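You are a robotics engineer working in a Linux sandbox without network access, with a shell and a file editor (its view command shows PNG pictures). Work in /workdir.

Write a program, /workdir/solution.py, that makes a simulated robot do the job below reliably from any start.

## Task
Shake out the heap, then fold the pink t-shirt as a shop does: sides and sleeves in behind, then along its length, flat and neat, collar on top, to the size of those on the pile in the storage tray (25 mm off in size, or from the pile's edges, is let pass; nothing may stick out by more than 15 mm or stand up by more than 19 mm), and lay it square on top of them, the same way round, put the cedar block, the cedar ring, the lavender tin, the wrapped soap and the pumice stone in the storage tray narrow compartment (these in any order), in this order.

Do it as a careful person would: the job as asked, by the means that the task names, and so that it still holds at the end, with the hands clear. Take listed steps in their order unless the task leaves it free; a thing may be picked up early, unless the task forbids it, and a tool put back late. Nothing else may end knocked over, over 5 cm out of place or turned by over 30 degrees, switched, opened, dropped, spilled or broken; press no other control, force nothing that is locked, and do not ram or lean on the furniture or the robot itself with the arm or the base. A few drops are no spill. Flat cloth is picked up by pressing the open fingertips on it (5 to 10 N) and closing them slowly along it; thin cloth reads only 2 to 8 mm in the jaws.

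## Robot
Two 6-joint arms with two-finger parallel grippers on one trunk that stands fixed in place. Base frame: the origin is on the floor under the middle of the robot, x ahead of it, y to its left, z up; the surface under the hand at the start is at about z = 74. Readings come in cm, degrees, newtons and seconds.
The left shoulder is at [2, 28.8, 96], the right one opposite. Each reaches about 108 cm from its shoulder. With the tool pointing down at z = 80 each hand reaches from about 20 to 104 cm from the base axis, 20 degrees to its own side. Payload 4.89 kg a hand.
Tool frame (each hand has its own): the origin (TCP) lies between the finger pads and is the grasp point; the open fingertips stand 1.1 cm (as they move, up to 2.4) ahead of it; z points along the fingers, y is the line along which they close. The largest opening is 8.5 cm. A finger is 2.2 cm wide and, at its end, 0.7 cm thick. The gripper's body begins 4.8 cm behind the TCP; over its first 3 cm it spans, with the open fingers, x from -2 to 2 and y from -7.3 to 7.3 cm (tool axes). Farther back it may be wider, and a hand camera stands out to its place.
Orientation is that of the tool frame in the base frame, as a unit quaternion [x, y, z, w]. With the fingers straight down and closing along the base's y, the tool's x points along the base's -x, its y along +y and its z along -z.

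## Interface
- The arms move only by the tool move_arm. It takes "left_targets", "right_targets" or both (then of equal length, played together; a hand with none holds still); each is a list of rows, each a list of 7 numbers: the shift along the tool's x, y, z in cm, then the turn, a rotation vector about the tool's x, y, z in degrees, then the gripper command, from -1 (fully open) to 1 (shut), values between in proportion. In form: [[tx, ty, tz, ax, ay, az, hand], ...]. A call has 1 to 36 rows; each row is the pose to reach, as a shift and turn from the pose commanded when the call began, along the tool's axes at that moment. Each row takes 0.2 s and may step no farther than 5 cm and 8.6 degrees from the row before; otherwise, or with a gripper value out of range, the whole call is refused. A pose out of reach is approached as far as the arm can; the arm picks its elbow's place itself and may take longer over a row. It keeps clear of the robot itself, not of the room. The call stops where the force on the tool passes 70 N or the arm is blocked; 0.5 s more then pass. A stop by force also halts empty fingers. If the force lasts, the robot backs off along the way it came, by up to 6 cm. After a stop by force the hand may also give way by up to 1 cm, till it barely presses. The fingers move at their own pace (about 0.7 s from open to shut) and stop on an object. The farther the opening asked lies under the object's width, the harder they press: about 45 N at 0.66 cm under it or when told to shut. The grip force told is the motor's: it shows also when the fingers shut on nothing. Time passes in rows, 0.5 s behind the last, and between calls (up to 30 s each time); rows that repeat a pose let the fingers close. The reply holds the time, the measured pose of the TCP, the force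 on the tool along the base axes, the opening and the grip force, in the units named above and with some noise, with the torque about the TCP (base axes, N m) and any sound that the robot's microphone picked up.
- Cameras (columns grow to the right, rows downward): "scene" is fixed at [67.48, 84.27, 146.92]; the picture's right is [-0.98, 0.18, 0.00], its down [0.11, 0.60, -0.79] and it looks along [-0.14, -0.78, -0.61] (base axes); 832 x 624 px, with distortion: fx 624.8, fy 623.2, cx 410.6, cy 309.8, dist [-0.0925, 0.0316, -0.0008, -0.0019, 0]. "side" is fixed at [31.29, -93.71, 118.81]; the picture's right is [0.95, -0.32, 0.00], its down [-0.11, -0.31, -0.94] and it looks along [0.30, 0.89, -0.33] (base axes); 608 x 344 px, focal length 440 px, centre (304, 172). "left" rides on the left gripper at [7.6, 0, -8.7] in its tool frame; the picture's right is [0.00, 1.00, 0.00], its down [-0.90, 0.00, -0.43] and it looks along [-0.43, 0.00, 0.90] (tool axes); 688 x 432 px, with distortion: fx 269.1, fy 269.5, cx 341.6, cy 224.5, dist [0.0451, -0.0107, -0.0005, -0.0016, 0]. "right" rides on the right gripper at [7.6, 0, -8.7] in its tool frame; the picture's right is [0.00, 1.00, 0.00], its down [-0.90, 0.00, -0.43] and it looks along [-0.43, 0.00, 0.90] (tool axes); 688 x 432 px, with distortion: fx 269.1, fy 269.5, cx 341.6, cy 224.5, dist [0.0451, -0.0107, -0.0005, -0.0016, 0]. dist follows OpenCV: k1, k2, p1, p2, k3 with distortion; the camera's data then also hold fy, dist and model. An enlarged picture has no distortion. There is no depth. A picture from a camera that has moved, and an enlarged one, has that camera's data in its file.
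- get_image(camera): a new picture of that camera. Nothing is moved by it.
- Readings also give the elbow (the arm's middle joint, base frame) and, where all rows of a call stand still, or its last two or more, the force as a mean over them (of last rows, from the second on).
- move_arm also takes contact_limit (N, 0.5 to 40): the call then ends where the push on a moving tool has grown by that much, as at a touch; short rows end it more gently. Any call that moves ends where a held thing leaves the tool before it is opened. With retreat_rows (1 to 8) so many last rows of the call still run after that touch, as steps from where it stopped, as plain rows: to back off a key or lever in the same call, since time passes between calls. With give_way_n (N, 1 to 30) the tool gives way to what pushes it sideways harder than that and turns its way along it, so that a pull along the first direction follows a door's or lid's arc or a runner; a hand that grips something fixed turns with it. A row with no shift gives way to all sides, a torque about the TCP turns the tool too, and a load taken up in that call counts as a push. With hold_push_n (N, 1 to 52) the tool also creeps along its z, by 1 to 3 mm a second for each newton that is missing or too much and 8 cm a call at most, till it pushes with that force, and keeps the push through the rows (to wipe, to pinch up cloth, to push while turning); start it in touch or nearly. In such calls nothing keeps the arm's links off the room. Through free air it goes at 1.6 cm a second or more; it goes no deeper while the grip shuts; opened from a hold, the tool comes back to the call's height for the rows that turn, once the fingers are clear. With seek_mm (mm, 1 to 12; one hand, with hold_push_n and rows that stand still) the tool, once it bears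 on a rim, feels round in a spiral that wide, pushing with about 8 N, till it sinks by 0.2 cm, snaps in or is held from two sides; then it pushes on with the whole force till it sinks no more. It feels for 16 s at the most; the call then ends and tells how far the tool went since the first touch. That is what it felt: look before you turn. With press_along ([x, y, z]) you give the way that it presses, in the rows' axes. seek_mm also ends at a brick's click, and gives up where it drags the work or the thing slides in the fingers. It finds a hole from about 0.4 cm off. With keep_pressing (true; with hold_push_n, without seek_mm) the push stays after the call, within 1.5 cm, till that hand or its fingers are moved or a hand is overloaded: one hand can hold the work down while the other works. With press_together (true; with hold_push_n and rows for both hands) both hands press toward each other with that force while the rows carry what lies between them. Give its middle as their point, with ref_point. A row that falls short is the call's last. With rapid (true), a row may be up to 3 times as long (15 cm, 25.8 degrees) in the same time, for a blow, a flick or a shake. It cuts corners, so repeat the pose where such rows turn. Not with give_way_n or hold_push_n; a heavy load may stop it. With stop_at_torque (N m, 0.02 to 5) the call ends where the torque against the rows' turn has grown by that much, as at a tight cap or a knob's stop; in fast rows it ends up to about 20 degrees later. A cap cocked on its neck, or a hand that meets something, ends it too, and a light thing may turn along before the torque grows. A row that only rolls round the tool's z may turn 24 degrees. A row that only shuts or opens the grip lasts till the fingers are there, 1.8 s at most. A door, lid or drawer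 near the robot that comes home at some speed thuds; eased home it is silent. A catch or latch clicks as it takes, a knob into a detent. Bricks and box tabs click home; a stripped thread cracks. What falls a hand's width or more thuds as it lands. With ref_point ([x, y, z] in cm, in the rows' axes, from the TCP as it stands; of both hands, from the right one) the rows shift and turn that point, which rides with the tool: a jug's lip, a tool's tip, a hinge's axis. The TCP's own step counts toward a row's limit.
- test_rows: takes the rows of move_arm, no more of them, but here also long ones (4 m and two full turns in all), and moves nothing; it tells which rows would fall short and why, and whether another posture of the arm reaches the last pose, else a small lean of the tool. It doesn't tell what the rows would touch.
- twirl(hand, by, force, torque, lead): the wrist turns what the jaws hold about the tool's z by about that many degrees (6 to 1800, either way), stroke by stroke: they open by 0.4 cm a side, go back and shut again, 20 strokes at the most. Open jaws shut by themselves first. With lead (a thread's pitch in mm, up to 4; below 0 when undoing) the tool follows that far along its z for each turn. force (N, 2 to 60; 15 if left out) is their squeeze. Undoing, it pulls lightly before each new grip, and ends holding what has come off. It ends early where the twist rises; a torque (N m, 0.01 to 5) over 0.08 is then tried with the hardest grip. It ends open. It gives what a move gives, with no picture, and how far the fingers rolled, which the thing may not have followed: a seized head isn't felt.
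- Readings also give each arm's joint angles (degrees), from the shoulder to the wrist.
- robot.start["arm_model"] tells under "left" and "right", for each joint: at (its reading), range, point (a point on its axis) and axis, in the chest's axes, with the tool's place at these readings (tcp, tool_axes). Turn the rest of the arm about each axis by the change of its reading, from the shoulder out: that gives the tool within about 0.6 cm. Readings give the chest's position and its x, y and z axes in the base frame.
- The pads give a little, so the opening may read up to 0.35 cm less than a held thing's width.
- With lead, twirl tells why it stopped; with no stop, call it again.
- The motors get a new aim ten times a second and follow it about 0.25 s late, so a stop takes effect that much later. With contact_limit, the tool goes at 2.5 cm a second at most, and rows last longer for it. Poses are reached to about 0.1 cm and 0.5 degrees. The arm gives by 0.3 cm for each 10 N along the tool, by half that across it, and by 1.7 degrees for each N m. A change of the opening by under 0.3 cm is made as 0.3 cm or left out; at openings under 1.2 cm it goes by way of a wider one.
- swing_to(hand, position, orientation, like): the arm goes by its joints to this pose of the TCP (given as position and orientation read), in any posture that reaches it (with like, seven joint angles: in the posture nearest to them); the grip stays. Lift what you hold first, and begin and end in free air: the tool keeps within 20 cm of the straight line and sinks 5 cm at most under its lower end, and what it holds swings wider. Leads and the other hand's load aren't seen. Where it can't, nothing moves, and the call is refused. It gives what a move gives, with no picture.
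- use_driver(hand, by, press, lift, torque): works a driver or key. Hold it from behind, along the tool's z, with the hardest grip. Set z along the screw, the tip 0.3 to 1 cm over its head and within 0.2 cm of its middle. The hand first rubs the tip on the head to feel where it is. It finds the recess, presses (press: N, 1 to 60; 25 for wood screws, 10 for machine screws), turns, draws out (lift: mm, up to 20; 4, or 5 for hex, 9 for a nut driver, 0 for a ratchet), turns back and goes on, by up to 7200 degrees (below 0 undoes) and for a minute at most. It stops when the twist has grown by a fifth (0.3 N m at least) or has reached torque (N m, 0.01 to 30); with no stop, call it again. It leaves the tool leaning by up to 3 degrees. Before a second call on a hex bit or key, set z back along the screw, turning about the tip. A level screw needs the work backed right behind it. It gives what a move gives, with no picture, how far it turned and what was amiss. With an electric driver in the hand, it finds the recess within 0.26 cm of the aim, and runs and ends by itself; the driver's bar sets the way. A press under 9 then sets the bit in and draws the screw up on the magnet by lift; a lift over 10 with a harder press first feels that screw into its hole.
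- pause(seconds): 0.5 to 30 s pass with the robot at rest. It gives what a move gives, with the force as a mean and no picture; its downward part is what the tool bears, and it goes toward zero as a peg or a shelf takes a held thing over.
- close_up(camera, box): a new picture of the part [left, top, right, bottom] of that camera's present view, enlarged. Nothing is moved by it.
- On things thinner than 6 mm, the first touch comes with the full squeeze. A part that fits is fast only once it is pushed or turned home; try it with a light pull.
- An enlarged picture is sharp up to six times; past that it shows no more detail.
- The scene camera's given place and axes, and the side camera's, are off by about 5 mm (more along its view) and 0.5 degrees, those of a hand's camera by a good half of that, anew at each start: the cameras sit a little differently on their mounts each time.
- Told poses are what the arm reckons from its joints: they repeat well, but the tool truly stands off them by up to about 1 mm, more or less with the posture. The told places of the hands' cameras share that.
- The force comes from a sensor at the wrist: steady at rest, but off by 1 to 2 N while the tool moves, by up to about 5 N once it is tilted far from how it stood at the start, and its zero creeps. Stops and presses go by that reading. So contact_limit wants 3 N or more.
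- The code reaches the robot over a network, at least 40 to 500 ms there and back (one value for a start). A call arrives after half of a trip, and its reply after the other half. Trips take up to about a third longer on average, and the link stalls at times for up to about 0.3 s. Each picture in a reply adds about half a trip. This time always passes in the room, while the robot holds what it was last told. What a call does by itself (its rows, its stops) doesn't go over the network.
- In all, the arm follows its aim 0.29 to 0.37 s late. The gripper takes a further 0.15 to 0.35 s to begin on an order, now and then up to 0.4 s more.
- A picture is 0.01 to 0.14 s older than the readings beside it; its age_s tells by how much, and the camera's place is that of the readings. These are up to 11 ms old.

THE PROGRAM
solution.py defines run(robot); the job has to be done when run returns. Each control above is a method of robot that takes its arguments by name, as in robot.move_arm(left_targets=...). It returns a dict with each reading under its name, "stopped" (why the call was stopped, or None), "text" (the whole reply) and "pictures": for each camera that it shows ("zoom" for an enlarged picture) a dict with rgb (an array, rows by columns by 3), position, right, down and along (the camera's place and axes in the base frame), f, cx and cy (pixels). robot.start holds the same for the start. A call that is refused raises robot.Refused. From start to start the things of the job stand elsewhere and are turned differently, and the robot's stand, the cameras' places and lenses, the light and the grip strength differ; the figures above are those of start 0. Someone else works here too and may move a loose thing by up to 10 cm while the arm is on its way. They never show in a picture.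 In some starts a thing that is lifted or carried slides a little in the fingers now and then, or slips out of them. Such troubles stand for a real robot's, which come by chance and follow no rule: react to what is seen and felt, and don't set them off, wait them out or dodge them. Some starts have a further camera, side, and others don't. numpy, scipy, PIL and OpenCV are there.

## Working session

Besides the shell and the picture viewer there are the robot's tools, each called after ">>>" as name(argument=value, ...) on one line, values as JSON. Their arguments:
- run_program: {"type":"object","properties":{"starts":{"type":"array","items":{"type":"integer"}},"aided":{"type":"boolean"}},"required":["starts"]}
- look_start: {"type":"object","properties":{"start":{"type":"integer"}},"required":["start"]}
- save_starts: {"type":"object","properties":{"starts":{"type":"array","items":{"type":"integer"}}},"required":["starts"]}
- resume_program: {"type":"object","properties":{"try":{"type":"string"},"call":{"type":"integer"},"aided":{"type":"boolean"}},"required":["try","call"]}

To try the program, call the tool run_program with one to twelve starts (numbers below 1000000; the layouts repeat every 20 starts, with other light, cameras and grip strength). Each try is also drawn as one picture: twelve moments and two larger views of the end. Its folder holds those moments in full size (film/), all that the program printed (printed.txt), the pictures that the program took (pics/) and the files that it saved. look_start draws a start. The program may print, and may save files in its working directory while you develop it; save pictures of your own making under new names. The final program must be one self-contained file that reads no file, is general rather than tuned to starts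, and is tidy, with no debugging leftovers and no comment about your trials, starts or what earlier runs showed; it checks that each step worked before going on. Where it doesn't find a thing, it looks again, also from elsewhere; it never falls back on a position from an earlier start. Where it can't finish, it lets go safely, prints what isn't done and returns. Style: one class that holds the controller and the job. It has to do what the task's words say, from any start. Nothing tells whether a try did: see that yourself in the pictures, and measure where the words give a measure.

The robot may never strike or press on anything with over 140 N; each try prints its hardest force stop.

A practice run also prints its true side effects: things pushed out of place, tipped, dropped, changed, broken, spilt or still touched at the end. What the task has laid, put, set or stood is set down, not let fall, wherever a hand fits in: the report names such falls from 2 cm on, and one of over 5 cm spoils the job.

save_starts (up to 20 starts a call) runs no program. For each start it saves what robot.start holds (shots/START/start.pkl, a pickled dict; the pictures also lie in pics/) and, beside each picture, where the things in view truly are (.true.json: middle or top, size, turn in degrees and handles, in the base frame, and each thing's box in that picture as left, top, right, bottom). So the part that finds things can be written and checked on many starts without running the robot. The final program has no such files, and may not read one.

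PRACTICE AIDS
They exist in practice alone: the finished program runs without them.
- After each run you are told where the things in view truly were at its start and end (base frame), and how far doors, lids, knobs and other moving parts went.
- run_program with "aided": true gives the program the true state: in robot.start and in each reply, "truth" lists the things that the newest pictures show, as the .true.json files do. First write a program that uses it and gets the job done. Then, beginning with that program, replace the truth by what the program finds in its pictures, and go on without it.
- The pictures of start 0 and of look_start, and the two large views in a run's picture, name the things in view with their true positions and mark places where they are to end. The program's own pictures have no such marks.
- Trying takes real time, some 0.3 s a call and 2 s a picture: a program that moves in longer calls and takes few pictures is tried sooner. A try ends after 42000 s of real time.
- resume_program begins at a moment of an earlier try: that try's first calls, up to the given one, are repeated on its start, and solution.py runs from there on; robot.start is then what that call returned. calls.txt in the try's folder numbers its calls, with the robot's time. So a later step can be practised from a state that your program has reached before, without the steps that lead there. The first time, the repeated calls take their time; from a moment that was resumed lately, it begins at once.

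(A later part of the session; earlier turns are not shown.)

```bash
cd /workdir; cat dev/mock.py; cat dev/kin.py; cat dev/views.py; cat dev/vis.py; cat dev/lg.sh; ls runs; ls runs/012*
```

```text
import sys,pickle,os,numpy as np,cv2
from scipy.spatial.transform import Rotation as Rot
from scipy.spatial import Delaunay
from scipy.sparse import csr_matrix,csgraph
sys.path.insert(0,'/workdir/dev')
from kin import ik,gap
from truth import truth
from vis import project
HALF=[(23.5,0),(23.8,39.7),(28.8,38.3),(36,50.3),(28.4,57.3),(21,61.4),(9.3,65.1),(7.5,66.7),(4,65.4),(0,65.1)]
TABLE=[(23,55),(18,60),(28,50),(28,60),(28,50),(23,55),(28,60),(23,45),(28,50),(28,60),(23,55),(23,60),(28,50),(23,50),(23,65),(28,65),(23,65),(23,55),(28,60),(23,45)]
class Cloth:
    def __init__(s,c,rng):
        O=np.array(HALF+[(-x,y) for x,y in HALF[-2::-1]],float); P=[]
        for a,b in zip(O,np.roll(O,-1,0)):
            n=max(1,round(np.linalg.norm(b-a)/3)); P+=[a+(b-a)*i/n for i in range(n)]
        Of=O.astype('f4')
        P+=[(x+1.5*(j%2),y) for j,y in enumerate(np.arange(0,75,2.6)) for x in np.arange(-45,45,3) if cv2.pointPolygonTest(Of,(float(x+1.5*(j%2)),float(y)),True)>1.6]
        s.uv=U=np.array(P,float); T=Delaunay(U).simplices
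        s.T=T=np.array([t for t in T if cv2.pointPolygonTest(Of,tuple(map(float,U[t].mean(0))),True)>.2])
        E={}
        for t in T:
            for i in range(3): E.setdefault(tuple(sorted((t[i],t[(i+1)%3]))),[]).append(t[(i+2)%3])
        e=np.array(list(E)); bnd=np.array([v for v in E.values() if len(v)==2]); s.E=np.vstack([e,bnd]); s.k=np.r_[np.ones(len(e)),np.full(len(bnd),.02)]
        s.L=np.linalg.norm(U[s.E[:,0]]-U[s.E[:,1]],axis=1); n=len(U); m=len(s.E)
        s.A=csr_matrix((np.r_[np.ones(m),-np.ones(m)],(np.r_[np.arange(m),np.arange(m)],s.E.T.ravel())),(m,n)); s.At=s.A.T.tocsr()
        D=np.linalg.norm(U[:,None]-U[None],axis=2); s.G=csgraph.shortest_path(csr_matrix(np.where(D<8,D,0)))
        s.own=[np.argmin(np.linalg.norm(U-q,axis=1)) for q in[(-24,0),(24,0),(-HALF[3][0],HALF[3][1]),HALF[3],HALF[-1]]]
        X=U-U.mean(0)
        for i in range(7):
            a=rng.uniform(0,6.3); d=np.array([np.cos(a),np.sin(a)]); t=X@d; k=np.quantile(t,.65); X=X-2*np.maximum(t-k,0)[:,None]*d
        s.x=np.c_[X-X.mean(0)+c[:2],74.3+rng.uniform(0,2,n)]; s.v=np.zeros((n,3)); s.pin={}; s.lay=rng.uniform(0,.05,n)
    def step(s,poses,dt,box):
        if not s.pin and np.abs(s.v).max()<1: return
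        s.v[:,2]-=981*dt; s.v*=1-2.0*dt; y=s.x+s.v*dt
        tg=[(i,poses[h][0]+o@poses[h][1].T) for h,(i,o) in s.pin.items()]
        for i,t in tg:
            d=y-t[0]; r=np.linalg.norm(d,axis=1)+1e-9; y-=d*(np.maximum(r-s.G[i[0]]-1,0)/r)[:,None]
        on=(s.x[:,0]>box[0])&(s.x[:,1]<box[1])&(s.x[:,2]>73)
        for it in range(10):
            d=s.A@y; r=np.sqrt((d*d).sum(1))+1e-9; y-=s.At@(d*(s.k*(1-s.L/r)*.25)[:,None])
            for i,t in tg: y[i]=t
        pen=np.where(on,np.maximum(np.where((np.abs(y[:,:2]-s.pile)<[18,14]).all(1),78.6,74.3)-y[:,2],0),0); y[:,2]+=pen
        m=y[:,:2]-s.x[:,:2]; r=np.linalg.norm(m,axis=1)+1e-9; y[:,:2]-=m*np.minimum(1,.8*pen/r)[:,None]
        s.v=(y-s.x)/dt; s.x=y
def rect(c,size,yaw,z):
    a=np.radians(yaw); u=np.array([np.cos(a),np.sin(a)]); v=np.array([-u[1],u[0]])
    return np.array([[*(np.array(c[:2])+u*i*size[0]/2+v*j*size[1]/2),z] for i,j in((1,1),(1,-1),(-1,-1),(-1,1))])
class Robot:
    class Refused(Exception): pass
    def __init__(s,i,seed=0,out='/tmp/mock'):
        s.mock=True
        s.d=pickle.load(open(f'/workdir/shots/{i}/start.pkl','rb')); s.T=truth(i); s.t=0; s.out=out; os.makedirs(out,exist_ok=True); s.n=0
        s.P={h:(np.array(s.d[h+'_position']),Rot.from_quat(s.d[h+'_orientation']).as_matrix()) for h in('left','right')}; s.g={'left':-1,'right':-1}
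        c=np.array(s.T['pink t-shirt']['centre']); s.c=Cloth(c,np.random.default_rng(seed+i))
        s.x0,s.y1=TABLE[i]; s.c.pile=np.array(s.T['folded pink t-shirt77']['centre'][:2]); t=s.T.get('clothes tub',dict(centre=[s.x0+40,s.y1-20],yaw=0)); s.tub=np.array([*t['centre'][:2],t['yaw']],float); s.tubhold=None
        s.start=dict(s.d); s.start['mock']=True; s.start['truth']=s.truth(); s.warn=set(); s.frames=[]
    def truth(s):
        t=dict(s.T['pink t-shirt']); x=s.c.x; t.update(centre=x.mean(0).round(1).tolist(),own_corners=x[s.c.own[:4]].round(1).tolist(),neck=x[s.c.own[4]].round(1).tolist(),top_z=round(x[:,2].max(),1))
        return [t]+[v for k,v in s.T.items() if k!='pink t-shirt']
    def read(s,stopped=None):
        r={'clock':s.t,'stopped':stopped,'text':'','pictures':{},'truth':s.truth()}
        F={h:np.zeros(3) for h in s.P}
        if len(s.c.pin)==2:
            d=s.P['left'][0]-s.P['right'][0]; n=np.linalg.norm(d); f=max(0,n-s.c.G[np.ix_(s.c.pin['left'][0],s.c.pin['right'][0])].min())*1.5
            F['left']=-d/n*f; F['right']=d/n*f
        for h,(p,R) in s.P.items():
            q=ik(h,p,R)[0]
            r.update({h+'_position':p.round(2).tolist(),h+'_orientation':Rot.from_matrix(R).as_quat().tolist(),h+'_wrist_force':F[h].round(1).tolist(),h+'_torque':[0,0,0],h+'_gripper_width':round(max((1-s.g[h])*4.25,.5*(h in s.c.pin or (h=='left' and bool(s.tubhold)))),2),h+'_grip_force':40*(s.g[h]>.9),h+'_joint angles':[0]*7 if q is None else [*q[:2],0,*q[2:]]})
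        return r
    def move_arm(s,left_targets=None,right_targets=None,rapid=False,hold_push_n=None,contact_limit=None,**kw):
        tr={h:np.array(v,float) for h,v in(('left',left_targets),('right',right_targets)) if v is not None}; s.n+=1
        N={len(v) for v in tr.values()}; assert len(N)==1; N=N.pop(); assert 1<=N<=36
        P0=dict(s.P); k=3 if rapid else 1; seq={}
        for h,v in tr.items():
            assert v.shape[1]==7 and np.isfinite(v).all() and abs(v[:,6]).max()<=1
            w=np.vstack([np.zeros(7),v]); Rs=Rot.from_rotvec(w[:,3:6],degrees=True)
            assert np.linalg.norm(np.diff(w[:,:3],axis=0),axis=1).max()<=5*k,'step'
            assert np.degrees((Rs[:-1].inv()*Rs[1:]).magnitude()).max()<=8.6*k,'turn'
            seq[h]=[(P0[h][0]+P0[h][1]@a[:3],P0[h][1]@r) for a,r in zip(w,Rs.as_matrix())]
            if hold_push_n: seq[h]=[(p+R[:,2]*max(0,p[2]+2.5*R[2,2]-74),R) for p,R in seq[h]]
        for i in range(N+2):
            j=min(i,N-1)
            for f in np.arange(1,21)/20:
                if i<N:
                    for h in tr: s.P[h]=(seq[h][j][0]*(1-f)+seq[h][j+1][0]*f,seq[h][j+1][1])
                s.c.step(s.P,.01,(s.x0,s.y1))
            for h in tr:
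                g=tr[h][j,6]
                if g>.9>=s.g[h]:
                    o=(s.c.x-s.P[h][0])@s.P[h][1]; d=np.linalg.norm(o-[0,0,2],axis=1); idx=np.argsort(d)[:max(2,(d<2.0).sum())]
                    if not hold_push_n and h=='left' and 9<np.linalg.norm(s.P[h][0][:2]-s.tub[:2])<13.5 and s.P[h][0][2]<83:
                        s.tubhold=(s.P[h][0].copy(),s.P[h][1].copy(),s.tub.copy())
                    elif d[idx[0]]<3.5 or (s.P[h][0][2]<90 and np.hypot(*o[idx[0],:2])<3.5 and not hold_push_n): s.c.pin[h]=(idx,o[idx]*[1,0,0]+[0,0,1.5])
                if g<.7:
                    s.c.pin.pop(h,None)
                    if h=='left': s.tubhold=None
                if s.tubhold and h=='left':
                    p0,R0,t0=s.tubhold; dR=s.P[h][1]@R0.T; a=np.arctan2(dR[1,0],dR[0,0]); v=t0[:2]-p0[:2]
                    s.tub=np.array([*(s.P[h][0][:2]+[v[0]*np.cos(a)-v[1]*np.sin(a),v[0]*np.sin(a)+v[1]*np.cos(a)]),t0[2]+np.degrees(a)])
                s.g[h]=g
            if contact_limit and len(s.c.pin)==2 and np.linalg.norm(s.read()['left_wrist_force'])>contact_limit: s.t+=i*.2+.5; return s.read('contact')
            S={h:ik(h,*s.P[h]) for h in s.P}
            w=[f'{h} {S[h][2]} at {s.P[h][0].round()}' for h in S if S[h][2]]
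            if all(v[1] is not None for v in S.values()):
                g=gap(S['left'][1],S['right'][1])
                if g<3: w.append(f'arms gap {g:.1f}')
                for h in S:
                    if S[h][1][:,0].max()>s.x0+77: w.append(f'{h} wall')
            for x in w:
                key=(s.n,x[:9])
                if key not in s.warn: s.warn.add(key); print(f'   !! call {s.n} row {i}:',x)
        s.t+=N*.2+.5+4*bool(hold_push_n)
        s.frames.append(s.render(dict(position=np.array([0,25,190.]),right=np.array([0,-1.,0]),down=np.array([-.866,0,-.5]),along=np.array([.5,0,-.866]),f=200,cx=160,cy=130),(240,320),True))
        return s.read()
    def face_up(s):
        X=s.c.x[s.c.T]; U=s.c.uv[s.c.T]; n=np.cross(X[:,1]-X[:,0],X[:,2]-X[:,0])[:,2]; a=U[:,1]-U[:,0]; b=U[:,2]-U[:,0]; m=a[:,0]*b[:,1]-a[:,1]*b[:,0]
        return (n*m).sum()>0
    def pause(s,seconds):
        for i in range(int(seconds*100)): s.c.step(s.P,.01,(s.x0,s.y1))
        s.t+=seconds; return s.read()
    def render(s,c,shape,arms=False):
        im=np.full((*shape,3),(190,185,205),'u1'); T=s.T
        def poly(Q,col,fine=8):
            Q=np.vstack([np.linspace(a,b,fine,endpoint=False) for a,b in zip(Q,np.roll(Q,-1,0))]); u,v=project(c,Q); k=u>-9e3
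            if k.sum()>2: cv2.fillPoly(im,[(np.c_[u,v][k]*16).astype('i4')],col,shift=4)
        poly(rect((s.x0+40,s.y1-70),(80,140),0,74),(190,150,105),60)
        t=T['storage tray']; poly(rect(t['centre'],t['size'],t['yaw'],77),(200,195,188))
        t=T['folded pink t-shirt77']; poly(rect(t['centre'],t['size'],t['yaw'],78.4),(185,115,132))
        for z in np.arange(74,83.1,.5): poly(rect(s.tub,(23.2,29),s.tub[2],z),(205,200,190))
        u,v=project(c,s.c.x); Q=np.c_[u,v][s.c.T]; X=s.c.x[s.c.T]; n=np.cross(X[:,1]-X[:,0],X[:,2]-X[:,0]); n/=np.linalg.norm(n,axis=1)[:,None]+1e-9
        for i in np.argsort(-np.linalg.norm(X.mean(1)-c['position'],axis=1)):
            if Q[i].min()>-9e3:
                k=(.7+.3*abs(n[i,2]))*(1 if n[i]@c['along']<0 else .88); cv2.fillConvexPoly(im,(Q[i]*16).astype('i4'),(200*k,130*k,148*k),shift=4)
        if arms:
            for h in s.P:
                p=ik(h,*s.P[h])[1]
                if p is not None: u,v=project(c,p); cv2.polylines(im,[np.c_[u,v].astype('i4')],False,(0,0,0),2)
            cv2.putText(im,f'{s.n} {s.t:.0f}s',(3,14),0,.5,(0,0,0),1)
        return im
    def cam(s,camera):
        c=dict(s.d['pictures'][camera])
        if camera in s.P:
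            p,R=s.P[camera]; c.update(position=p+R@[7.6,0,-8.7],right=R[:,1],down=R@[-.9027,0,-.4303],along=R@[-.4303,0,.9027])
        return c
    def get_image(s,camera):
        c=s.cam(camera); c['rgb']=s.render(c,c['rgb'].shape[:2]); s.t+=.2
        if camera in s.P:
            cv2.fillPoly(c['rgb'],[np.array([[0,380],[150,330],[215,270],[240,272],[235,330],[190,432],[0,432]]),np.array([[688,380],[535,330],[470,270],[442,272],[447,330],[495,432],[688,432]])],(30,30,30))
        cv2.imwrite(f'{s.out}/{s.n:03}_{camera}.png',c['rgb'][:,:,::-1]); return {'pictures':{camera:c},'stopped':None}
    def close_up(s,camera,box):
        c=s.cam(camera); H,W=c['rgb'].shape[:2]; k=min(W/(box[2]-box[0]),W/(box[3]-box[1])); c.pop('dist',None); c.pop('fy',None)
        c.update(f=c['f']*k,cx=(c['cx']-box[0])*k,cy=(c['cy']-box[1])*k); c['rgb']=s.render(c,(int((box[3]-box[1])*k),int((box[2]-box[0])*k))); s.t+=.2
        return {'pictures':{'zoom':c},'stopped':None}
if __name__=='__main__':
    import runpy,shutil,traceback
    from vis import tile,save
    out=f'/tmp/mock{sys.argv[1]}'; shutil.rmtree(out,ignore_errors=True)
    r=Robot(int(sys.argv[1]),int(sys.argv[2]) if len(sys.argv)>2 else 0,out); os.chdir(out)
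    try: runpy.run_path('/workdir/solution.py')['run'](r)
    except Exception: traceback.print_exc()
    print('time',r.t); save('/workdir/dev/o.png',tile(r.frames[-48:],8,240)); pickle.dump(r.frames,open('frames.pkl','wb'))
import numpy as np
from scipy.spatial.transform import Rotation as Rot
def ik(hand,p,R):
    """returns (q, points, problem)"""
    p=np.array(p,float); R=np.array(R,float)
    if hand=='right':
        M=np.diag([1,-1,1.]); p=M@p; R=M@R@M
    b=np.array([6,42,96.]); w=p-R[:,2]*24.2-b; D=np.hypot(w[0],w[1]); bad=[]
    if D<13.5: return None,None,'axis'
    phi=np.arctan2(w[1],w[0])+np.arcsin(13.4/D)
    f=np.array([np.cos(phi),np.sin(phi),0]); l=np.array([-f[1],f[0],0]); z=R[:,2]
    a=np.cross(z,l); s=np.linalg.norm(a); a=a/max(s,1e-9)
    q6=np.degrees(np.arccos(np.clip(-z@l,-1,1)))
    w1=w-10*a; r,h=w1@f,w1[2]; d=np.hypot(r,h)
    c=(d*d-42.5**2-39.2**2)/(2*42.5*39.2)
    if c>np.cos(np.radians(2)): bad.append(f'reach+{d-81.68:.1f}')
    q4=np.arccos(np.clip(c,-1,1)); q2=np.arctan2(r,h)-np.arctan2(39.2*np.sin(q4),42.5+39.2*np.cos(q4))
    q5=np.degrees(q2+q4-np.arctan2(a@f,a[2]))+90
    if q5>300: q5-=360
    q7=np.degrees(np.arctan2(-R[:,0]@np.cross(-z,a),-R[:,0]@a))
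    q=np.array([-np.degrees(phi),np.degrees(q2),np.degrees(q4),q5,q6,q7])
    for i,(lo,hi) in enumerate([(-170,170),(-95,112),(0,164),(-66,273),(12,168),(-175,175)]):
        if not lo<=q[i]<=hi: bad.append(f'q{i}={q[i]:.0f}')
    e=b+42.5*(np.sin(q2)*f+np.cos(q2)*np.array([0,0,1.])); W1=b+r*f+np.array([0,0,h])
    pts=np.array([b-13.8*l,e-13.8*l,e,W1,W1-13.4*l,b+w,p-R[:,2]*8,p])
    if hand=='right': pts=pts*[1,-1,1]
    return q,pts,' '.join(bad)
RAD=np.array([6,6,5,5,5,4.8,2.5])
def gap(A,B):
    t=np.linspace(0,1,9)[None,:,None]
    a=(A[:-1,None]*(1-t)+A[1:,None]*t).reshape(-1,3); b=(B[:-1,None]*(1-t)+B[1:,None]*t).reshape(-1,3); r=np.repeat(RAD,9)
    return (np.linalg.norm(a[:,None]-b[None],axis=2)-r[:,None]-r[None]).min()
if __name__=='__main__':
    R=Rot.from_quat([0,1,0,0]).as_matrix()
    print(ik('left',[54.5,13.38,108.55],R)[0],ik('right',[57.82,-43.97,102.72],R)[0])
"""python3 dev/views.py RUNDIR [out] : all view_cloth pairs as orthos with truth marks."""
import sys,re,glob; sys.path.insert(0,'/workdir/dev')
from vis import *
def photos(d):
    L=open(d+'/log.txt').read().split('\n')
    P=[p for p in sorted(glob.glob(d+'/pics/*.png')) if '/000_' not in p and ('left' in p or 'right' in p)]
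    n=-1; ctx=''; T=None; out=[]
    for l in L:
        if l.startswith('        T'):
            T=np.array([[float(v) for v in g.split()] for g in re.findall(r'\[([-\d. ]+)\]',l)[:5]])
        if l.startswith('> '): ctx=l.split()[1]
        if l.startswith('   photo'):
            n+=1
            if n<len(P): out.append((ctx,P[n],T,l.split()[1]))
    return out
def pair(a,b,x,y,res,z=74.4):
    A,B=load(a),load(b); ia,ib=ortho(A,z,x,y,res),ortho(B,z,x,y,res)
    mid=(A['position'][1]+B['position'][1])/2
    c=int((y[1]-mid)/res); im=ib.copy(); im[:,:c]=ia[:,:c]; return im
def marks(im,T,x,y,res):
    if T is not None:
        for p,n in zip(T,'HHSSN'):
            q=(int((y[1]-p[1])/res),int((x[1]-p[0])/res)); cv2.circle(im,q,3,(0,0,255),-1); cv2.putText(im,n,(q[0]+3,q[1]),0,.5,(0,0,255),2)
    return im
def views(d,res=.22):
    P=photos(d); ims=[]
    for k in range(len(P)-1):
        if P[k][0]=='view_cloth' and 'left' in P[k][1] and P[k+1][0]=='view_cloth':
            m=(load(P[k][1])['position']+load(P[k+1][1])['position'])/2
            x=(m[0]-36,m[0]+42); y=(m[1]-46,m[1]+46)
            ims.append(label(marks(grid(pair(P[k][1],P[k+1][1],x,y,res),x,y,res),P[k+1][2],x,y,res),'    '+d.split('/')[-1][4:]+P[k][3]))
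    return ims
if __name__=='__main__':
    ims=[]
    for a in sys.argv[1:]:
        d,*sel=a.split(':'); v=views(d)
        ims+= [v[int(i)] for i in sel[0].split(',')] if sel else v
    save('/workdir/dev/o.png',tile(ims,min(4,len(ims))))
import json, numpy as np, cv2
def load(p):
    p=p.replace('.png','')
    d=json.load(open(p+'.json')); d={k:(np.array(v,float) if isinstance(v,list) else v) for k,v in d.items()}
    d['rgb']=cv2.imread(p+'.png')[:,:,::-1].copy(); return d
def project(c,P):
    D=np.asarray(P,float)-c['position']; z=D@c['along']; zz=np.where(z>1e-3,z,1e-3); x=D@c['right']/zz; y=D@c['down']/zz
    ok=(z>1)&(x*x+y*y<2.6)
    if 'dist' in c and c['dist'] is not None:
        k1,k2,p1,p2,k3=c['dist']; r=x*x+y*y; s=1+r*(k1+r*(k2+r*k3))
        x,y=x*s+2*p1*x*y+p2*(r+2*x*x),y*s+p1*(r+2*y*y)+2*p2*x*y
    u=c['cx']+c['f']*x; v=c['cy']+c.get('fy',c['f'])*y
    return np.where(ok,u,-1e4),np.where(ok,v,-1e4)
def ortho(c,z=74,x=(10,115),y=(-105,75),res=.2):
    xs=np.arange(x[1],x[0],-res); ys=np.arange(y[1],y[0],-res)
    X,Y=np.meshgrid(xs,ys,indexing='ij'); u,v=project(c,np.stack([X,Y,np.full_like(X,z)],-1))
    return cv2.remap(c['rgb'],u.astype('f4'),v.astype('f4'),cv2.INTER_LINEAR)
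def grid(im,x=(10,115),y=(-105,75),res=.2,step=10):
    im=im.copy()
    for a in range(int(np.ceil(x[0]/step))*step,int(x[1]),step):
        r=int((x[1]-a)/res); cv2.putText(im,str(a),(0,r),0,.4,(255,255,0),1)
        for b in range(int(np.ceil(y[0]/step))*step,int(y[1]),step):
            cv2.drawMarker(im,(int((y[1]-b)/res),r),(0,255,255),0,5)
    for b in range(int(np.ceil(y[0]/step))*step,int(y[1]),step): cv2.putText(im,str(b),(int((y[1]-b)/res)-8,10),0,.4,(255,255,0),1)
    return im
def save(p,im): cv2.imwrite(p,np.ascontiguousarray(im[:,:,::-1]))
def tile(ims,cols,w=None):
    if w: ims=[cv2.resize(i,(w,int(i.shape[0]*w/i.shape[1])),interpolation=cv2.INTER_AREA) for i in ims]
    H=max(i.shape[0] for i in ims); W=max(i.shape[1] for i in ims); rows=-(-len(ims)//cols)
    o=np.zeros((rows*H,cols*W,3),'u1')
    for k,i in enumerate(ims): o[k//cols*H:k//cols*H+i.shape[0],k%cols*W:k%cols*W+i.shape[1]]=i
    return o
def label(im,t):
    im=np.ascontiguousarray(im).copy(); cv2.putText(im,str(t),(5,25),0,.8,(0,0,0),4); cv2.putText(im,str(t),(5,25),0,.8,(0,255,0),2); return im
#!/bin/bash
# lg.sh RUNDIR [from-pattern]: compact log
awk -v p="${2:-.}" 'f||$0~p{f=1;print}' $1/log.txt | grep -v "photo #\|^< view_cloth\|^> view_cloth\|File \|~~\|\^\^" | awk '/^        T/{t=$0;next}{if(t)print t;t="";print}END{if(t)print t}' | sed -E "s/ +/ /g; s/\{'centre': [^]]*\], //; s/'//g; s/ e0\.[0-4]//g" | cut -c1-230
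002_start0
003_start11
003_start13
003_start14
003_start15
003_start17
003_start18
003_start19
003_start2
003_start3
003_start4
003_start6
003_start7
004_start0
004_start10
004_start15
004_start3
004_start7
004_start8
005_start0
005_start1
005_start12
005_start19
005_start2
005_start5
006_start16
006_start27
006_start33
006_start4
006_start48
006_start9
007_start0
007_start1
007_start16
007_start19
007_start2
007_start9
008_start0
008_start1
008_start15
008_start2
008_start7
008_start9
009_start0
009_start1
009_start15
009_start2
009_start7
009_start9
010_start7
011_start7
012_start7
calls.txt
film
film.png
log.txt
pics
printed.txt
solution.py
```

View /workdir/start0/pics/000_scene.png

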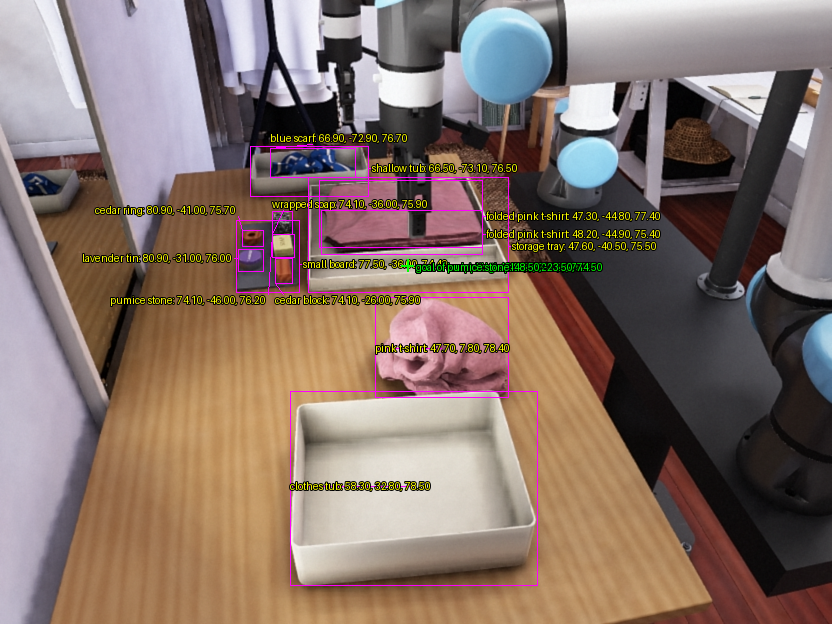

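```bash
cd /workdir; python3 dev/views.py runs/012_start7; dev/lg.sh runs/012_start7 fold_far_side | head -70; ls runs/012_start7/pics | tail -12
```

```text
> fold_far_side ([60.5 36.2] [60.2 -22.8]) 
> hang ([60.5 36.2] [60.2 -22.8] 29.0 56) 
> pinch ({left:[60.5 36.2 74.0 -90.2 0.0 0.0] right:[60.2 -22.8 74.0 89.8 0.0 0.0]} 6.0 0.280) 
 78s c151.4 #16 n9 | l [60.5 36.2 74.5 -90.2 0.1 -0.1] F[0.4 0.1 0.1] w5.99 g0 | r [60.3 -22.9 74.6 90.0 0.0 -0.2] F[0.3 0.9 0.9] w5.99 g0 
 352s c160.8 #17 n4 {hold_push_n:9} | l [60.5 36.1 74.1 -90.2 0.1 -0.1] F[-1.4 -0.3 9.6] w0.56 g6 | r [60.4 -22.8 74.1 90.0 0.1 -0.1] e0.5 F[-0.4 0.7 9.3] w0.49 g6 
 T ([65.9 38.2 74.2] [26.8 39.3 74.2] [40.3 -11.7 74.1] [79.7 -14.5 74.1] [48.1 -26.8 74.2]) top_z: 76.4, lies_open: 0.83}
 430s c164.1 #18 n12 | l [29.1 40.2 129.7 -90.1 -12.8 -7.6] F[0.4 -0.2 -1.5] w0.49 g3 | r [28.9 -18.9 129.7 89.8 0.0 0.2] F[0.0 0.7 -0.8] w0.43 g5 
 T ([29.9 42.3 123.3] [28.9 42.0 93.1] [24.4 -10.8 82.0] [31.4 -12.0 109.6] [28.2 -23.1 117.7]) top_z: 131.2, lies_open: 0.15}
 470s c166.2 #21 n6 | l [23.0 41.8 127.0 -89.9 -20.7 -26.0] F[1.2 0.0 -2.8] w0.49 g4 | r [23.0 -20.4 127.0 89.9 -4.3 -1.9] F[0.1 1.6 0.0] w0.43 g5 
 T ([24.0 42.7 120.6] [23.9 42.0 90.6] [24.4 -10.2 79.8] [24.6 -10.7 107.9] [23.1 -24.0 115.0]) top_z: 128.7, lies_open: 0.09}
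 586s c171.8 #24 n23 | l [73.0 40.3 75.2 -90.0 -30.1 -0.1] F[-0.8 1.8 -1.7] w0.49 g3 | r [73.1 -18.6 75.3 90.3 -29.7 0.0] F[0.7 -0.3 1.2] w0.43 g5 
 T ([67.0 42.2 74.4] [36.0 42.7 74.5] [25.1 -11.2 74.6] [54.3 -10.8 74.1] [61.1 -23.4 74.2]) top_z: 76.7, lies_open: 0.77}
> release ({left:1 right:-1} 3.0) 
 619s c174.5 #27 n7 | l [75.4 40.1 92.0 -90.0 -30.0 -0.2] F[-0.7 1.3 -2.0] w2.95 g0 | r [75.7 -18.6 92.0 90.3 -28.3 0.3] F[0.8 0.1 0.2] w3.04 g0 
 T ([66.9 42.2 74.2] [36.0 42.7 74.5] [25.1 -11.2 74.6] [54.3 -10.8 74.1] [60.9 -23.5 74.2]) top_z: 76.3, lies_open: 0.77}
 623s c177.4 #28 n6 | l [54.1 27.6 116.7 -90.1 -0.1 0.1] F[0.8 -0.2 -0.3] w8.51 g0 | r [54.0 -11.1 116.8 90.2 -0.2 0.1] F[-0.4 0.8 0.2] w8.51 g0 
> fold_near_side ([59.0 8.2 -90.0] <(43120, 2)>) 
> pinch ({left:[47.6 40.3 74.0 -90.9 0.0 0.0] right:[46.7 -19.7 74.0 89.1 0.0 0.0]} 6.0 0.280) 
 643s c181.3 #32 n9 | l [47.6 40.4 74.5 -91.1 -0.2 0.3] F[0.3 0.0 0.2] w6.05 g0 | r [46.8 -19.9 74.5 89.1 0.1 -0.4] F[0.1 0.6 0.9] w5.96 g0 
 852s c190.1 #33 n4 {hold_push_n:9} | l [47.6 40.5 74.2 -91.1 0.2 0.3] F[1.1 -0.1 2.5] w0.4 g6 | r [46.8 -19.8 74.1 89.1 -0.0 -0.3] F[-2.8 0.2 14.0] w0.43 g9 
 T ([66.2 42.7 74.2] [37.3 43.0 74.9] [25.8 -11.9 74.6] [54.2 -10.8 74.1] [59.7 -23.7 74.2]) top_z: 76.3, lies_open: 0.76}
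 929s c193.4 #34 n13 | l [72.7 41.3 99.6 -90.7 15.0 -0.5] F[1.4 -2.3 0.0] w0.4 g6 | r [71.7 -21.4 99.8 89.2 15.2 -0.2] F[-1.0 2.0 0.2] w0.4 g8 
 T ([66.3 42.6 74.5] [70.7 42.3 89.1] [69.6 -12.0 79.0] [54.3 -10.8 74.2] [72.1 -24.1 86.9]) top_z: 101.1, lies_open: 0.24}
 1038s c197.8 #37 n17 | l [49.6 40.4 75.3 -90.8 29.8 -0.0] F[1.9 -1.1 1.7] w0.4 g5 | r [48.6 -19.6 75.2 89.0 29.6 -0.5] F[-0.7 -0.2 0.2] w0.4 g8 
 T ([66.0 42.6 74.2] [58.3 41.8 74.1] [67.8 -12.0 74.5] [54.2 -10.7 74.1] [61.2 -23.7 74.2]) top_z: 76.6, lies_open: 0.51}
> release ({left:1 right:-1} 3.0) 
 1074s c201.5 #40 n7 | l [47.2 40.5 92.0 -90.8 27.9 -0.1] F[1.8 -1.6 1.6] w3.01 g0 | r [46.1 -19.6 92.0 89.0 29.8 -0.4] F[-0.8 1.0 0.1] w3.01 g0 
 T ([66.0 42.6 74.2] [58.3 41.8 74.1] [67.8 -12.0 74.5] [54.2 -10.7 74.1] [61.3 -23.7 74.2]) top_z: 76.5, lies_open: 0.51}
 1078s c203.9 #41 n5 | l [53.9 27.6 116.7 -90.2 -0.1 -0.1] F[0.1 0.2 -0.2] w8.48 g0 | r [54.0 -11.2 116.8 89.9 0.1 -0.1] F[-0.1 0.9 0.4] w8.51 g0 
> measure_fold ([59.0 8.2 -90.0] <(28419, 2)>) 
< measure_fold ([61.8 9.3 -90.9] [69.0 26.0]) 
< fold_sides ([61.3 -25.2 -90.9] 26.0) 
> find_tray () 
 1089s c206.3 #45 n6 | r [47.1 -46.9 117.7 90.0 0.1 -9.3] F[-0.3 1.4 0.4] w8.51 g0 
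> measure_fold ([47.1 -54.6 -0.7] <(23613, 2)>) 
< measure_fold ([47.1 -54.7 -0.9] [35.7 27.2]) 
> lay_on_pile ([61.3 -25.2 -90.9] 26.0) 
> pinch ({left:[71.9 10.9 74.4 -0.9 -12.0 0.2] right:[51.9 11.2 74.4 -0.9 -0.0 -0.0]} 6.0 0.5) 
 1131s c210.8 #47 n13 | l [71.9 10.9 75.0 -0.8 -11.9 0.2] F[-0.3 0.4 -1.1] w5.96 g0 | r [51.8 11.1 74.7 -1.0 -0.0 -0.1] F[0.4 0.3 1.2] w5.99 g0 
 1413s c219.9 #48 n4 {hold_push_n:9} | l [71.8 11.0 74.5 -0.6 -11.7 0.2] e0.6 F[-0.1 2.0 9.6] w0.68 g14 | r [51.8 11.1 74.3 -1.0 -0.1 0.0] F[0.8 -0.2 9.0] w0.43 g12 
 T ([66.3 40.7 74.2] [58.4 40.1 74.1] [67.8 -10.5 74.5] [54.2 -9.2 74.1] [61.3 -22.1 74.2]) top_z: 77.0, lies_open: 0.49}
 1481s c221.7 #49 n5 | r [51.8 11.1 74.5 -1.0 0.1 -0.0] F[0.2 1.1 1.5] w7.04 g0 
 T ([66.3 40.7 74.2] [58.4 40.1 74.1] [67.8 -10.5 74.5] [54.2 -9.2 74.1] [61.3 -22.1 74.2]) top_z: 77.3, lies_open: 0.49}
 1760s c229.8 #52 n4 {hold_push_n:9} | r [51.9 11.2 74.3 -0.9 -0.1 0.0] F[-0.5 0.0 9.2] w0.65 g8 
 T ([66.0 40.4 74.2] [57.9 39.3 74.2] [67.5 -10.2 74.5] [54.0 -8.4 74.1] [60.3 -21.3 74.2]) top_z: 77.6, lies_open: 0.47}
 2001s c237.7 #55 n34 | l [67.9 -44.5 115.7 88.9 48.5 -53.0] e0.5 F[6.1 -0.3 -0.5] w0.43 g33 | r [67.9 -65.4 116.0 89.4 -0.0 -0.3] F[-0.2 1.0 -0.1] w0.65 g7 
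 T ([68.2 -45.8 84.3] [66.8 -68.5 85.5] [68.1 -58.8 88.0] [67.4 -51.5 88.0] [69.1 -58.3 82.5]) top_z: 118.8, lies_open: 0.09}
 2188s c242.5 #58 n19 | l [31.6 -44.0 80.1 89.0 -27.1 -11.1] F[2.5 0.5 1.3] w0.36 g32 | r [31.2 -64.7 79.9 88.9 0.3 0.3] F[1.0 0.9 1.0] w0.65 g8 
 T ([60.5 -41.0 78.5] [60.3 -68.5 78.9] [58.6 -57.2 79.1] [58.3 -47.9 79.0] [64.5 -56.6 78.6]) top_z: 82.7, lies_open: 0.33}
> release ({left:1 right:-1} 3.0) 
 2333s c246.1 #61 n6 | l [33.8 -43.2 91.8 89.1 -24.4 -14.8] F[0.1 1.3 -2.1] w2.95 g0 | r [31.2 -64.7 92.0 88.9 0.2 0.1] F[-0.1 0.9 0.3] w3.04 g0 
 T ([60.5 -41.0 78.5] [60.4 -68.5 78.9] [58.6 -57.2 79.1] [58.3 -47.9 79.0] [64.5 -56.6 78.6]) top_z: 82.3, lies_open: 0.34}
 2342s c250.3 #62 n17 | l [48.1 52.9 116.3 -89.9 -0.1 -0.1] F[-0.1 0.1 -0.3] w2.95 g0 
 2346s c251.8 #63 n4 | r [47.1 -55.9 106.6 90.1 0.0 -9.6] F[-0.8 0.5 0.3] w8.51 g0 
 2354s c253.4 #66 n3 | r [47.1 -42.1 106.7 90.1 0.1 -9.7] F[0.0 0.5 0.7] w8.51 g0 
141_right.json
141_right.png
142_zoom.json
142_zoom.png
144_right.json
144_right.png
145_zoom.json
145_zoom.png
146_scene.json
146_scene.png
147_side.json
147_side.png
```

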